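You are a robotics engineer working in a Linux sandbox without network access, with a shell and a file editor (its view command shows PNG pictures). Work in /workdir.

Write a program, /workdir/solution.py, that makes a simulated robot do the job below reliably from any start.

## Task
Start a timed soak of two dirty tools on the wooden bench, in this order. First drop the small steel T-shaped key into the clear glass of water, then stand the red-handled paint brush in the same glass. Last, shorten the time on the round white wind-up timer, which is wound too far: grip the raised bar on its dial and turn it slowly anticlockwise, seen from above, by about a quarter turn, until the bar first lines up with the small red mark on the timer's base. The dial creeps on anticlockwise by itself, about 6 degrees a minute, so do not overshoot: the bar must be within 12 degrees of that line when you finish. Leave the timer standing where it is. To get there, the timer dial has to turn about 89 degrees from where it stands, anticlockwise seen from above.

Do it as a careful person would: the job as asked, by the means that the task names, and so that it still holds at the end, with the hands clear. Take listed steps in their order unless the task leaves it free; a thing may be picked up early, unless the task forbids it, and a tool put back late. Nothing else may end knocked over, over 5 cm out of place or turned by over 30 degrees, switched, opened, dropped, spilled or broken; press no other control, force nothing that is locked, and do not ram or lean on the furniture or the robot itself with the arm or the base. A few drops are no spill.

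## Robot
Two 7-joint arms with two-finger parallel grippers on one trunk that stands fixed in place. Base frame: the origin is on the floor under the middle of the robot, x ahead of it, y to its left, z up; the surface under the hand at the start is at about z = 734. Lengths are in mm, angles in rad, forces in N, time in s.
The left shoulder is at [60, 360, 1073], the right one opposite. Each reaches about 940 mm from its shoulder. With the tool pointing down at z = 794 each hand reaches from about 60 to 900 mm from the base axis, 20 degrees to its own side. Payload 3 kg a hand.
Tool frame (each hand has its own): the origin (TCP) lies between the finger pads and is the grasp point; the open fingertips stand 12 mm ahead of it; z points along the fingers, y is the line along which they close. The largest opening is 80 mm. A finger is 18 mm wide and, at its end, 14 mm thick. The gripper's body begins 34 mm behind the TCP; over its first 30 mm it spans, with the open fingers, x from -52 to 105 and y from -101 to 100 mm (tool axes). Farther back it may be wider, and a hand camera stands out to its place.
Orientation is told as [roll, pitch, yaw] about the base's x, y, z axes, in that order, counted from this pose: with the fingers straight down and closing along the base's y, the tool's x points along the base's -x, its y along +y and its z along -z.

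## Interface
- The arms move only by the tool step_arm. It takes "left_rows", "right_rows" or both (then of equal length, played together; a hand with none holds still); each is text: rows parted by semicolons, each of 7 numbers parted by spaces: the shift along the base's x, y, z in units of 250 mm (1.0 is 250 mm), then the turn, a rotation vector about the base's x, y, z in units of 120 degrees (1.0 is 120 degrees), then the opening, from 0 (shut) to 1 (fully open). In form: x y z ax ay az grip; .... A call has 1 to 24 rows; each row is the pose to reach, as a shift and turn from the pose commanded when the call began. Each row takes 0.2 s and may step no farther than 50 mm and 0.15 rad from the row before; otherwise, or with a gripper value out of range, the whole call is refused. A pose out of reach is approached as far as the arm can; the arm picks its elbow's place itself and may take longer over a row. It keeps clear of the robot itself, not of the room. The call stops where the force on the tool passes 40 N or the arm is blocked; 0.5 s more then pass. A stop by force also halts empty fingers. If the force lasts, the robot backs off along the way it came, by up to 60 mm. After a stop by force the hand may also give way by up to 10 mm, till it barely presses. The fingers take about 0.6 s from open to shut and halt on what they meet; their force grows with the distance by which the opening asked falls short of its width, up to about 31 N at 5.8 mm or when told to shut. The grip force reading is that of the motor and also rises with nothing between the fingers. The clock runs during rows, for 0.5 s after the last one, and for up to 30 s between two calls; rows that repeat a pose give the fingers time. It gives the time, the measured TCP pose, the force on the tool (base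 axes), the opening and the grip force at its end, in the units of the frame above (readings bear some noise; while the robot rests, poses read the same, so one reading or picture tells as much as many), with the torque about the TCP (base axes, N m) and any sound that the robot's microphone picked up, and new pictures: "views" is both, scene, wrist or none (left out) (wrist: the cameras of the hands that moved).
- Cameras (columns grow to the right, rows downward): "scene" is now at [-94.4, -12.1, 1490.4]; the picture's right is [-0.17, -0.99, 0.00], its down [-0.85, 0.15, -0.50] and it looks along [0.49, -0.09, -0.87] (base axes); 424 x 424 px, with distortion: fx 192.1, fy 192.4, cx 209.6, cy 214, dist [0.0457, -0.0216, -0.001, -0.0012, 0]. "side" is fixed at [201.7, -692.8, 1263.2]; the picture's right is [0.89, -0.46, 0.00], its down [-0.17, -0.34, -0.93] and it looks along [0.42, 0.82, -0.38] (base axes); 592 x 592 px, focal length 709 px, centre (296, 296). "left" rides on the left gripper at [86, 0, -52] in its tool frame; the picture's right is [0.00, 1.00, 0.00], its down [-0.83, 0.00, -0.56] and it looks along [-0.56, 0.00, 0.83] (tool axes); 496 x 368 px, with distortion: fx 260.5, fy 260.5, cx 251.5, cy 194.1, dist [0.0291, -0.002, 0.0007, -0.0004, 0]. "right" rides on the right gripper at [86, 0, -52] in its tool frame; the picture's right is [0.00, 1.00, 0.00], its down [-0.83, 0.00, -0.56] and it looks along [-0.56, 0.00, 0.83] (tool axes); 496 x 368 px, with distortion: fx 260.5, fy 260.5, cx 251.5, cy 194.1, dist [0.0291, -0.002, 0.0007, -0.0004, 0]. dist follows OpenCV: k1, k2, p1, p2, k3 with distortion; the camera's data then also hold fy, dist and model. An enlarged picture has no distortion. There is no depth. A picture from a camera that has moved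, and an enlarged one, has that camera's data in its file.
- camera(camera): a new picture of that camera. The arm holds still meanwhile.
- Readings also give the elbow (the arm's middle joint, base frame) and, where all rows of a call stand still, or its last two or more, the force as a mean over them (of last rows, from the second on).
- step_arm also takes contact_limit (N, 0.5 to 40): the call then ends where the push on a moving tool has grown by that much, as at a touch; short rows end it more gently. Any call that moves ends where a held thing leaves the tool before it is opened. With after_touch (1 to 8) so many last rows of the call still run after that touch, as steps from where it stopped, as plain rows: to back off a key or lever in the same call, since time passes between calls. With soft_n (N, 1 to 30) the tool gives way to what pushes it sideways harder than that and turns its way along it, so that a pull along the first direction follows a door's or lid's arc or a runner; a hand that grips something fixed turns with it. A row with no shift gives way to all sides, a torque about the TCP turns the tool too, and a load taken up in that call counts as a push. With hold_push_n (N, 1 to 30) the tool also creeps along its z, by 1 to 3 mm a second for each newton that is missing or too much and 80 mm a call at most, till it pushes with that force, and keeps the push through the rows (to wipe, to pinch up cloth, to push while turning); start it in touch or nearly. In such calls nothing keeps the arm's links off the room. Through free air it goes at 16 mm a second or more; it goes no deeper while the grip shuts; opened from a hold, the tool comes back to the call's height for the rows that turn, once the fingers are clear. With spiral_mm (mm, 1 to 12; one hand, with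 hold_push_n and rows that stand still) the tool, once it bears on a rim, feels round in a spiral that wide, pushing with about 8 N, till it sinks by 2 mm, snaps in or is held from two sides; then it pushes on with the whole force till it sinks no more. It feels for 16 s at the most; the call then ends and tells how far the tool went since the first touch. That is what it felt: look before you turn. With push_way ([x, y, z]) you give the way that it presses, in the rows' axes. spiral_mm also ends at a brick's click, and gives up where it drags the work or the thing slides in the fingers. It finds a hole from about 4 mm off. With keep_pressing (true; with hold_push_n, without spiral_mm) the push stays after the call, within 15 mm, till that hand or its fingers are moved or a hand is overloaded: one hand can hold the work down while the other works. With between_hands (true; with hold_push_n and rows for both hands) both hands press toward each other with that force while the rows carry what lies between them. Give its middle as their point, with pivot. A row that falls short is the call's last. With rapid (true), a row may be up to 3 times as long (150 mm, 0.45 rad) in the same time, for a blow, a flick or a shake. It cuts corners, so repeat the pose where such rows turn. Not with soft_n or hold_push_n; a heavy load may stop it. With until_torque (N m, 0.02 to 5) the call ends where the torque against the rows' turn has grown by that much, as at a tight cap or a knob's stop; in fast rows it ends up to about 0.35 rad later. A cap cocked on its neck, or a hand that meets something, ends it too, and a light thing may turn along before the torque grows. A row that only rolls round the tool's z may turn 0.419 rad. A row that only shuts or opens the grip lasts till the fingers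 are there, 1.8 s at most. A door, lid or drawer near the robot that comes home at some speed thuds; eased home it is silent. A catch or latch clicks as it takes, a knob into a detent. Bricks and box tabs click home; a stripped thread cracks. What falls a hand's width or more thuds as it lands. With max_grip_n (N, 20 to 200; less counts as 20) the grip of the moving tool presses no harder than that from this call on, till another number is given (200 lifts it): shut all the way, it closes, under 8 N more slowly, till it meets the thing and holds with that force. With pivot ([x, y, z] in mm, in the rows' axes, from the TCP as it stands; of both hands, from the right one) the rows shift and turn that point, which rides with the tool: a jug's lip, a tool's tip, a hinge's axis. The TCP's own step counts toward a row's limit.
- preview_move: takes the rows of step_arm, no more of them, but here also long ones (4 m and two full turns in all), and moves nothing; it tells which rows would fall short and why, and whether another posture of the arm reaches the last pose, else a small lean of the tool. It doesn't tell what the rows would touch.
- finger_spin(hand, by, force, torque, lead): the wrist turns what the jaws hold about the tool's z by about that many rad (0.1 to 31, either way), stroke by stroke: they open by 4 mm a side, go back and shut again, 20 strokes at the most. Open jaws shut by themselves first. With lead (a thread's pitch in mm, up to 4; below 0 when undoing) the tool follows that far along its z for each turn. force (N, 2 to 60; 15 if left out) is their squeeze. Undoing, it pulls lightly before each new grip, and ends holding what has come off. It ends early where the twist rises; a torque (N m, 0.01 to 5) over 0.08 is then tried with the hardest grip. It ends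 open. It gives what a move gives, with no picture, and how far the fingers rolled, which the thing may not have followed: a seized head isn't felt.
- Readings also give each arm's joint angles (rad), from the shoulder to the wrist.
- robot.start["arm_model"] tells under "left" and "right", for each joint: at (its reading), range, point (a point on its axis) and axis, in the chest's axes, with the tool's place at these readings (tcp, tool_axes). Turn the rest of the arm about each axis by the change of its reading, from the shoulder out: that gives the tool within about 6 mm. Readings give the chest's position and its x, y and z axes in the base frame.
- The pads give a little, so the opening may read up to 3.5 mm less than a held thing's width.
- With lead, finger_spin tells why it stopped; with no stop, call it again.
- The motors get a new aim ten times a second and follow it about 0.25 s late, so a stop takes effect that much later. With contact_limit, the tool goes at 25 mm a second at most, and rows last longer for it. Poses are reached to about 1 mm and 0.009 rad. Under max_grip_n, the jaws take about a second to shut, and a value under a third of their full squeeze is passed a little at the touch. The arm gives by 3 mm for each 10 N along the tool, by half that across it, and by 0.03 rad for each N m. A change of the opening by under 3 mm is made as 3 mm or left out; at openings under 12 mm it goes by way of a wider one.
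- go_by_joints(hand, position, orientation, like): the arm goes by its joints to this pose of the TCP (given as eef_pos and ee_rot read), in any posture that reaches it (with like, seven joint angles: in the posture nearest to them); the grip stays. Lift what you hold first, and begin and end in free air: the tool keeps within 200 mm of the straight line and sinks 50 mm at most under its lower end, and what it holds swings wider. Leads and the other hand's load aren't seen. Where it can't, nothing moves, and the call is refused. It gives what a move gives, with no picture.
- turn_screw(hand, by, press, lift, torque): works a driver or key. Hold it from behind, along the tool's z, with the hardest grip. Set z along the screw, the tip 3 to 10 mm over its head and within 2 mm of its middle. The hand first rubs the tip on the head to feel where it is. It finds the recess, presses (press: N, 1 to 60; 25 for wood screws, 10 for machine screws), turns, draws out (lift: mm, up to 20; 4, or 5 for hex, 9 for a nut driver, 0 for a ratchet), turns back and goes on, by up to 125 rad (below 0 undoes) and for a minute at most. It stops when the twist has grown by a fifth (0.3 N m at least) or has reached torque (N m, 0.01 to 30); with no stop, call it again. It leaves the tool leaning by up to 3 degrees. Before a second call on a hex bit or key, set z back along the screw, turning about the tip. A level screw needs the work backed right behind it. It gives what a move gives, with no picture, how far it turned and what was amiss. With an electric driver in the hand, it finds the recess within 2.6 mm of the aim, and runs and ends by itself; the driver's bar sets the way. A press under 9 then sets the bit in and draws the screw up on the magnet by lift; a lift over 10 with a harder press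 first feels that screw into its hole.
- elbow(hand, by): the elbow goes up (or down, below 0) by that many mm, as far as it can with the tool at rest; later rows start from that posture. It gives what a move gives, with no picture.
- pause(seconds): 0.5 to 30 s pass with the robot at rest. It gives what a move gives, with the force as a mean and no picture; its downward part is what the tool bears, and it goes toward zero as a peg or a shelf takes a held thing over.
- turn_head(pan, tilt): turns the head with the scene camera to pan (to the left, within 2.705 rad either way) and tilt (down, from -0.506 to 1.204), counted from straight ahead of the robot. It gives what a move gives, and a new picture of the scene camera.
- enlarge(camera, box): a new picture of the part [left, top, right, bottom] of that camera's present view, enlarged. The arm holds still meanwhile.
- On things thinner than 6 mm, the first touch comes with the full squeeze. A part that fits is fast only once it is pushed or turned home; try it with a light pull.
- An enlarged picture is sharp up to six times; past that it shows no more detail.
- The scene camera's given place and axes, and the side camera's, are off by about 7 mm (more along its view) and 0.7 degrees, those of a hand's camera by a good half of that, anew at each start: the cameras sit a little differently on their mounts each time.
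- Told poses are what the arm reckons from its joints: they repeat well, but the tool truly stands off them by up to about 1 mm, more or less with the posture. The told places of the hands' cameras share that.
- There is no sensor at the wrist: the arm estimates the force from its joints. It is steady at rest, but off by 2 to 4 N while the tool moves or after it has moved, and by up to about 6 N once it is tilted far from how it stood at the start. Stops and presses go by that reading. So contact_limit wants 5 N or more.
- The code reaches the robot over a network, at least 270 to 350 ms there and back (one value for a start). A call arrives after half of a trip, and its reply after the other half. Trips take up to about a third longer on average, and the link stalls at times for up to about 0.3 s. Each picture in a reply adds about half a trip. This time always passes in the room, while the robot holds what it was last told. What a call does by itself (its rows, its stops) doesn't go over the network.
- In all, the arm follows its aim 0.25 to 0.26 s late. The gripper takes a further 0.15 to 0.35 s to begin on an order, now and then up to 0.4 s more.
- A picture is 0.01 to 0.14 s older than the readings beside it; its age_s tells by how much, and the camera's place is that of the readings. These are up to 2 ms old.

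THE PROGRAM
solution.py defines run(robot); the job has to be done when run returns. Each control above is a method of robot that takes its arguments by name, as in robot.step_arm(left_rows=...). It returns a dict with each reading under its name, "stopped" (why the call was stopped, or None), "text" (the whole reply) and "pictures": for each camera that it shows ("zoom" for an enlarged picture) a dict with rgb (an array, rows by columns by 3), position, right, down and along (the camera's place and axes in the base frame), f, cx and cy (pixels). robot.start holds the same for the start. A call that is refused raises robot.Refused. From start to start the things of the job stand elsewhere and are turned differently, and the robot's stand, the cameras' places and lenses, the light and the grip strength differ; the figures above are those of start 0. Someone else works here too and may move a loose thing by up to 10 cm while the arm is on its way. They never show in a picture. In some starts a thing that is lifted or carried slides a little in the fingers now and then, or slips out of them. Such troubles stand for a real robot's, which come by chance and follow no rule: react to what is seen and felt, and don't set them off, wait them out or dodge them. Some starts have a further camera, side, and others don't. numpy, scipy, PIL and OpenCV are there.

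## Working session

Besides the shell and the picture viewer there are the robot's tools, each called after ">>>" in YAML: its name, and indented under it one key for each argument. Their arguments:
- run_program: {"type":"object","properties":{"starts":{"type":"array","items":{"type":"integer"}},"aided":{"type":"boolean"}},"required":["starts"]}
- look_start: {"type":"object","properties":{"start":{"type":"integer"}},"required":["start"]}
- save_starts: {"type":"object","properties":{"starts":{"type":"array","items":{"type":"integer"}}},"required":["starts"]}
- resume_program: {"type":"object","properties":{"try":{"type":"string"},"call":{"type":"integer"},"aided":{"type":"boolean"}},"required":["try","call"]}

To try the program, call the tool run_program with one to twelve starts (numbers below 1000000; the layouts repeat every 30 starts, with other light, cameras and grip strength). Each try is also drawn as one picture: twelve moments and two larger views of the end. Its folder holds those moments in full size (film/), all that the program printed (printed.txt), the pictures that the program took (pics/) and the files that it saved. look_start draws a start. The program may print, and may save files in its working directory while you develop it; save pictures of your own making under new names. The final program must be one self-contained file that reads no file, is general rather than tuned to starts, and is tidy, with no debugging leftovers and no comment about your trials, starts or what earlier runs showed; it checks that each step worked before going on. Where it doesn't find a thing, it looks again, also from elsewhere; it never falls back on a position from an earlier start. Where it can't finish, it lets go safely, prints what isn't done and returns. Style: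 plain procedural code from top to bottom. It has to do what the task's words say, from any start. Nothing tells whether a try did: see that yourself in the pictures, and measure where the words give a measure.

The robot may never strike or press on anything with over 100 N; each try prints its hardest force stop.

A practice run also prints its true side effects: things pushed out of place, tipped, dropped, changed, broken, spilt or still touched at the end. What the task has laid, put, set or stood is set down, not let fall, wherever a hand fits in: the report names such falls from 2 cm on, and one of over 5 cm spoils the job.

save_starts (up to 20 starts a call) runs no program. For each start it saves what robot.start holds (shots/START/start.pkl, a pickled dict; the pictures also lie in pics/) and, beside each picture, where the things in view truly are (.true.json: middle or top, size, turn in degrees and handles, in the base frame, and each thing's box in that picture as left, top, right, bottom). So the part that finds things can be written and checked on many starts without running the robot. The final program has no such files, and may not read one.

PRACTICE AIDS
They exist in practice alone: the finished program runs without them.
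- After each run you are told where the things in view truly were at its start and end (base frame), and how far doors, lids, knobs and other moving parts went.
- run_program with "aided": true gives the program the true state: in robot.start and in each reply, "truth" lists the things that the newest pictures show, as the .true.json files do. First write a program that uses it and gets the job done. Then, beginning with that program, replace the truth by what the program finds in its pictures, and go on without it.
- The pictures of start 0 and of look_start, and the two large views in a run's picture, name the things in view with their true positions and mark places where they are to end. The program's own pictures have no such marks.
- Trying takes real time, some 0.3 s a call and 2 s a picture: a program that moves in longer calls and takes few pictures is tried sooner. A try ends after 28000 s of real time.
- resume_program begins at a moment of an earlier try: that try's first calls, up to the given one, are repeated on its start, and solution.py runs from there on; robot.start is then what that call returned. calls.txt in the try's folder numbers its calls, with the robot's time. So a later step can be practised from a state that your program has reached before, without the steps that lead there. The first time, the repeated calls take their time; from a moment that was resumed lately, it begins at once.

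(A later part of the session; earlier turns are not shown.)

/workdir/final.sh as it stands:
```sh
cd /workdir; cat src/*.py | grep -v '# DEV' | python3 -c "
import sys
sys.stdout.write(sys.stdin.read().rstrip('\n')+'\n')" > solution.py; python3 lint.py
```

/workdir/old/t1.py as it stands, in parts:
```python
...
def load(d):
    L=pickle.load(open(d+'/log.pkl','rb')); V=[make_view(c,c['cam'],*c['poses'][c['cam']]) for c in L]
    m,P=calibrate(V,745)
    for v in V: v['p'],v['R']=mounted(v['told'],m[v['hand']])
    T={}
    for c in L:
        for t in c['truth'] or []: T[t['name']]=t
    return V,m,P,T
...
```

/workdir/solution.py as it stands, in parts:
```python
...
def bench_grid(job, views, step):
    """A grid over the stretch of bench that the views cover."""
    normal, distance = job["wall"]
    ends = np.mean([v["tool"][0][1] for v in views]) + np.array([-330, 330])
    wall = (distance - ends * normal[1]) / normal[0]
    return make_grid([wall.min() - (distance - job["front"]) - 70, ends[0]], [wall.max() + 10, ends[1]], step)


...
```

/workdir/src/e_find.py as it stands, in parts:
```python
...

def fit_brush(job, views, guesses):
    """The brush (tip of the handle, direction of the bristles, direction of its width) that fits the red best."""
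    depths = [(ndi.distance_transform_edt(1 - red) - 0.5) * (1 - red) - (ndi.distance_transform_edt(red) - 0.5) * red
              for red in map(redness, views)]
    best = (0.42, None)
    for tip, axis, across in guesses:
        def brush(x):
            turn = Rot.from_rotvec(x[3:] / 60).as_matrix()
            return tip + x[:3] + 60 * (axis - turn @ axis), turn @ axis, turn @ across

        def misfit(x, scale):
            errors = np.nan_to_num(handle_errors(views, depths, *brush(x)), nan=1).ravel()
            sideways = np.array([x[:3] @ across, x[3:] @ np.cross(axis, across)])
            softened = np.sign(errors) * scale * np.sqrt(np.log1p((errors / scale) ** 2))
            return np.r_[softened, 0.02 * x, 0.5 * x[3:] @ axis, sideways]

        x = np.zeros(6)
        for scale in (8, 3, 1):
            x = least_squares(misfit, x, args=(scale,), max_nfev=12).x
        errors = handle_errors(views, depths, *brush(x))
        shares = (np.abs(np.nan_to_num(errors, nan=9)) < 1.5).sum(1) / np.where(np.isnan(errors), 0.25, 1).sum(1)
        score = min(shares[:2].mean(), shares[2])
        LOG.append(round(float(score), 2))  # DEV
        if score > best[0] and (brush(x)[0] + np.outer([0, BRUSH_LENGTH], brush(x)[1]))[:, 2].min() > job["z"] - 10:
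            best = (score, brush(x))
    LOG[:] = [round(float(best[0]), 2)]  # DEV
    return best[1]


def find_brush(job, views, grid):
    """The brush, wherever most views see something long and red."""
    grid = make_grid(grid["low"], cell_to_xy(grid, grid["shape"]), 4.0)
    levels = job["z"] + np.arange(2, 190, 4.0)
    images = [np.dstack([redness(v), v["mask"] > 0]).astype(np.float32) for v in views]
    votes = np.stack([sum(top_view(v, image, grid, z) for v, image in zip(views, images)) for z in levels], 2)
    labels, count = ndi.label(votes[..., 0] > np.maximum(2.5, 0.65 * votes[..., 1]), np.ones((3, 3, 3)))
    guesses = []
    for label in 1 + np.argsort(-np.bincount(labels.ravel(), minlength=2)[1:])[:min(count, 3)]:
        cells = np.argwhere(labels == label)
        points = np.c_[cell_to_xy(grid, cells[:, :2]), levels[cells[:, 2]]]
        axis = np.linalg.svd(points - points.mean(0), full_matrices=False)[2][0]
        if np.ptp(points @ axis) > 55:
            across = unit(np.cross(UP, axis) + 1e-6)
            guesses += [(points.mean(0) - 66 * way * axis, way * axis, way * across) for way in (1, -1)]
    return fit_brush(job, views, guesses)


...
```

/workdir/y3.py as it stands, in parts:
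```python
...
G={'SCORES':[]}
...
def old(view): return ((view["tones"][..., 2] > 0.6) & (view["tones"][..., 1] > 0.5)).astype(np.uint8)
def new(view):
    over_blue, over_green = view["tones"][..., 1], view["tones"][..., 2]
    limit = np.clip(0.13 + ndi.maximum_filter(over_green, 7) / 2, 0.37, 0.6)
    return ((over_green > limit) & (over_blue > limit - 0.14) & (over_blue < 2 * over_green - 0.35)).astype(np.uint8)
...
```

>>> run_program:
  starts: [2013]

```text
start 2013: the program ran to its end; ended at 208 s after 99 calls; force stops 0; side effects: none; picture: runs/058_start2013/film.png
truly, at the start (base frame, mm): small steel t key middle [635.0, 31.0, 738.0], turned -41.0 degrees; glass tumbler middle [545.0, 42.0, 780.0], turned -90.0 degrees; medium red paint brush middle [591.0, 167.0, 741.0], turned 31.0 degrees; timer dial middle [667.0, -63.0, 763.0], turned to 268.8 degrees (shut 0.0, open 330.0); black webbing strap middle [566.0, 312.0, 743.0], its own corners [[564.0, 185.0, 735.0], [556.0, 345.0, 747.0], [537.0, 368.0, 741.0], [534.0, 192.0, 735.0]], 88% lying open; pale grey light switch middle [577.0, 348.0, 740.0], turned -73.0 degrees; big led bulb middle [670.0, 165.0, 766.0], turned -76.0 degrees; blue bottle opener middle [696.0, 307.0, 736.0], turned -150.0 degrees; red perfume bottle middle [721.0, 379.0, 749.0], turned 35.0 degrees; black power adapter middle [601.0, 111.0, 749.0], turned 176.0 degrees; perfume bottle sprayer middle [762.0, 408.0, 749.0], slid to -0.0 (shut 0.0, open 2.0); keyboard power slider middle [626.0, -145.0, 751.0], slid to 0.0 (shut 0.0, open 5.0); brown capacitor middle [640.0, -165.0, 757.0], turned -64.0 degrees; brown capacitor middle [649.0, -160.0, 757.0], turned -63.0 degrees; grey aaa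 battery middle [641.0, -111.0, 747.0], turned -63.0 degrees; round yellow sticker middle [696.0, 520.0, 762.0], its own corners [[685.0, 531.0, 762.0], [685.0, 509.0, 762.0], [711.0, 509.0, 762.0], [711.0, 531.0, 762.0]], 100% lying open
truly, at the end (base frame, mm): small steel t key middle [544.0, 43.0, 750.0], turned -69.0 degrees; glass tumbler middle [545.0, 42.0, 780.0], turned -90.0 degrees; medium red paint brush middle [532.0, 75.0, 832.0], turned -68.0 degrees; timer dial middle [667.0, -62.0, 763.0], turned to 182.9 degrees (shut 0.0, open 330.0); junction box lid middle [532.0, -409.0, 758.0], turned -134.0 degrees; white junction box middle [529.0, -405.0, 745.0], turned -134.0 degrees; black aerial middle [520.0, 500.0, 740.0], turned -90.0 degrees; blue plastic clip middle [549.0, -548.0, 744.0], turned -90.0 degrees; pale grey light switch middle [577.0, 348.0, 740.0], turned -73.0 degrees; black webbing strap middle [566.0, 312.0, 743.0], its own corners [[564.0, 185.0, 735.0], [556.0, 345.0, 747.0], [537.0, 368.0, 741.0], [534.0, 192.0, 735.0]], 88% lying open; black and red screwdriver middle [611.0, -332.0, 749.0], turned -53.0 degrees; clear case lid middle [702.0, -450.0, 760.0], turned to -0.0 degrees (shut 0.0, open 150.0); white card insert middle [580.0, 660.0, 763.0], turned -167.0 degrees; round yellow sticker middle [696.0, 520.0, 762.0], its own corners [[685.0, 531.0, 762.0], [685.0, 509.0, 762.0], [711.0, 509.0, 762.0], [711.0, 531.0, 762.0]], 100% lying open; small black speaker middle [694.0, -444.0, 746.0], turned 174.0 degrees; black trim bar middle [638.0, 607.0, 741.0], turned -159.0 degrees
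truly, parts that move: timer dial turns from 0 (shut) to 330 (open) degrees: 268.8 at the start, 182.9 to 268.8 on the way, 182.9 at the end; perfume bottle sprayer slides from 0 (shut) to 2 (open) mm: -0 at the start, -0 to -0 on the way, -0 at the end; keyboard power slider slides from 0 (shut) to 5 (open) mm: 0 at the start, 0 to 0 on the way, 0 at the end; keyboard battery spring slides from 0 (shut) to 6 (open) mm: 2.6 at the start, 2.6 to 2.6 on the way, 2.6 at the end; clear case lid turns from 0 (shut) to 150 (open) degrees: -0 at the start, -0 to -0 on the way, -0 at the end; carriage guide rod slides from 0 (shut) to 26 (open) mm: 0 at the start, 0 to 0 on the way, 0 at the end
```

```bash
cd /workdir && cat > y5.py <<'E'
from y3 import *
rows=[]
for s in (1038,2031):
    job,V=pickle.load(open(f'view/prep_{s}.pkl','rb')); ims=[]
    for v in (V[-4],V[-3],V[-1]):
        a,b=old(v)>0,new(v)>0; im=bgr(v).copy(); im[b&~a]=(0,255,0); ims.append(cv2.resize(im,(420,312)))
    rows.append(np.hstack(ims))
cv2.imwrite('view/y5.png',np.vstack(rows))
E
python3 y5.py
```

```text
(no output)
```

View /workdir/view/y5.png

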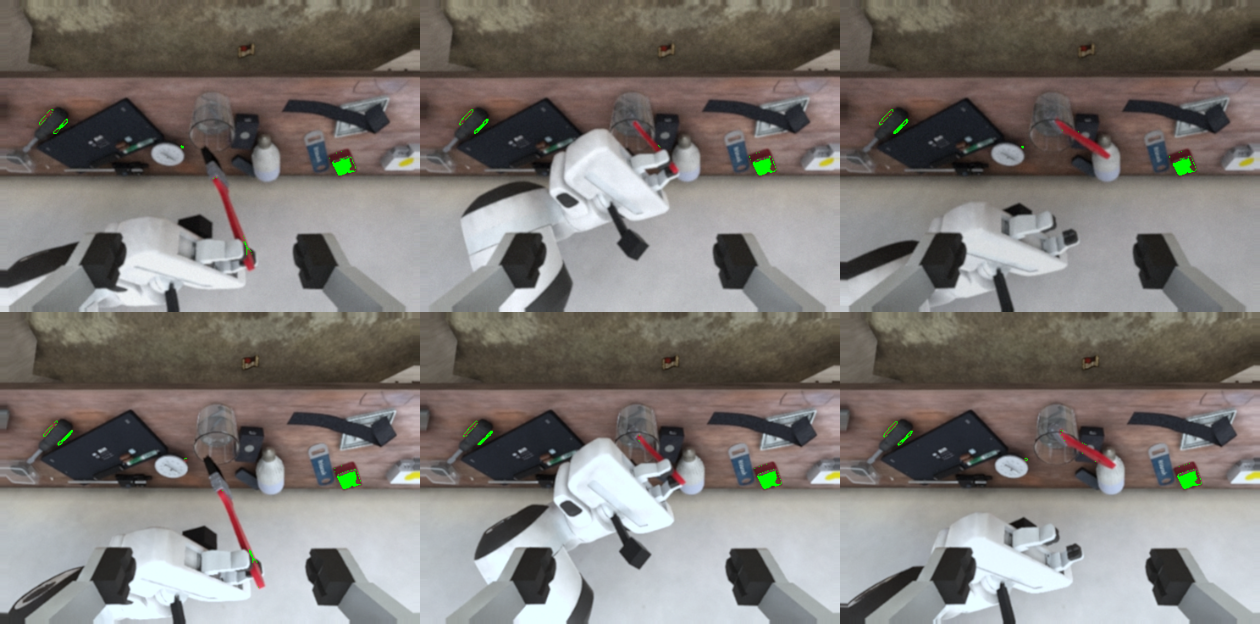

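```bash
cd /workdir && cat > y6.py <<'E'
from y3 import *
job,V=pickle.load(open('view/prep_2039.pkl','rb'))
later=[v for v in V if v['n']>74]; print([(v['n'],v['hand'][0]) for v in later])
sets=[later[:3]]+[later[3+12*k:15+12*k] for k in range(3)]
sets+=[later[15+k:18+k] for k in range(0,10,2)]+[later[27+k:30+k] for k in range(0,9,3)]
for vs in sets:
    if len(vs)<3: continue
    o=f"{len(vs)} views y={np.mean([v['tool'][0][1] for v in vs]):.0f}"
    for f in (old,new):
        G['redness']=f; G['SCORES'].clear()
        b=G['find_brush'](job,vs,bench_grid(job,vs,1.0)); o+=f" | {G['SCORES'][-1]:.2f} {None if b is None else b[0]}"
    print(o)
E
python3 y6.py; md5sum solution.py
```

```text
[(76, 'r'), (78, 'r'), (80, 'r'), (84, 'l'), (87, 'l'), (89, 'l'), (91, 'l'), (94, 'l'), (96, 'l'), (100, 'r'), (102, 'r'), (105, 'r'), (107, 'r'), (110, 'r'), (112, 'r'), (116, 'l'), (118, 'l'), (120, 'l'), (123, 'l'), (125, 'l'), (127, 'l'), (131, 'r'), (133, 'r'), (136, 'r'), (138, 'r'), (140, 'r'), (142, 'r'), (146, 'l'), (148, 'l'), (150, 'l'), (153, 'l'), (155, 'l'), (157, 'l'), (161, 'r'), (163, 'r'), (165, 'r'), (167, 'r'), (170, 'r'), (172, 'r')]
3 views y=75 | 0.00 None | 0.00 None
12 views y=40 | 0.31 None | 0.30 None
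12 views y=238 | 0.31 None | 0.13 None
12 views y=-177 | 0.08 None | 0.05 None
3 views y=340 | 0.41 None | 0.42 [812.3 339.9 755. ]
3 views y=357 | 0.00 None | 0.31 None
3 views y=272 | 0.57 None | 0.27 None
3 views y=136 | 0.36 None | 0.25 None
3 views y=119 | 0.49 [805.5 383.4 740.4] | 0.30 None
3 views y=-91 | 0.30 None | 0.14 None
3 views y=-94 | 0.10 None | 0.06 None
3 views y=-262 | 0.00 None | 0.00 None
cd3e02d98d39c1cd9f85b145db723434  solution.py
```

```bash
cd /workdir && python3 - <<'E'
f='src/e_find.py'; s=open(f).read()
for a,b in (("def fit_brush(job, views, guesses):","def fit_brush(job, views, guesses, least=0.42):"),
            ("    best = (0.42, None)\n","    best = (least, None)\n"),
            ('"""The brush, wherever most views see something long and red."""','"""The brush, wherever most views see something long and red; the fewer the views, the better it has to fit."""'),
            ("    return fit_brush(job, views, guesses)\n","    return fit_brush(job, views, guesses, 0.42 if len(views) > 6 else 0.55)\n")):
    assert s.count(a)==1,a; s=s.replace(a,b)
open(f,'w').write(s)
s=open('y3.py').read().replace("(0.42, None)","(least, None)"); open('y3.py','w').write(s)
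E
sh final.sh; diff old/final_v7.py solution.py; cp solution.py old/final_v7.py; rm -rf old/src_v7; cp -r src old/src_v7; md5sum solution.py
python3 y6.py | tail -12
cat > y7.py <<'E'
from y3 import *
for s in (1054,2037):
    job,V=pickle.load(open(f'view/prep_{s}.pkl','rb'))
    later=[v for v in V if 58<v['n']<90]; print(s,[(v['n'],v['hand'][0],int(v['p'][2])) for v in later])
    for k in range(1,len(later)-2):
        vs=later[k:k+3]; G['SCORES'].clear(); b=G['find_brush'](job,vs,bench_grid(job,vs,1.0))
        print('  ',[v['n'] for v in vs],round(G['SCORES'][-1],2),None if b is None else (b[0],b[1]))
E
python3 y7.py
```

```text
605c605
< def fit_brush(job, views, guesses):
---
> def fit_brush(job, views, guesses, least=0.42):
609c609
<     best = (0.42, None)
---
>     best = (least, None)
633c633
<     """The brush, wherever most views see something long and red."""
---
>     """The brush, wherever most views see something long and red; the fewer the views, the better it has to fit."""
647c647
<     return fit_brush(job, views, guesses)
---
>     return fit_brush(job, views, guesses, 0.42 if len(views) > 6 else 0.55)
31d44ac38f4d7a63ab40a06c41d834f0  solution.py
3 views y=75 | 0.00 None | 0.00 None
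12 views y=40 | 0.31 None | 0.30 None
12 views y=238 | 0.31 None | 0.13 None
12 views y=-177 | 0.08 None | 0.05 None
3 views y=340 | 0.41 None | 0.42 None
3 views y=357 | 0.00 None | 0.31 None
3 views y=272 | 0.57 None | 0.27 None
3 views y=136 | 0.36 None | 0.25 None
3 views y=119 | 0.49 None | 0.30 None
3 views y=-91 | 0.30 None | 0.14 None
3 views y=-94 | 0.10 None | 0.06 None
3 views y=-262 | 0.00 None | 0.00 None
1054 [(62, 'r', 936), (73, 'r', 1028), (75, 'r', 1006), (78, 'r', 1027), (80, 'r', 1027)]
   [73, 75, 78] 0.84 (array([552.7, 107.4, 740. ]), array([0.6, 0.8, 0. ]))
   [75, 78, 80] 0.9 (array([552.7, 107.5, 740. ]), array([0.6, 0.8, 0. ]))
2037 [(62, 'r', 926), (74, 'r', 1033), (76, 'r', 1033), (79, 'r', 1034), (81, 'r', 1033)]
   [74, 76, 79] 0.77 (array([561. ,  -1.8, 740.7]), array([0.7, 0.7, 0. ]))
   [76, 79, 81] 0.86 (array([561.3,  -1.8, 741.7]), array([0.7, 0.7, 0. ]))
```

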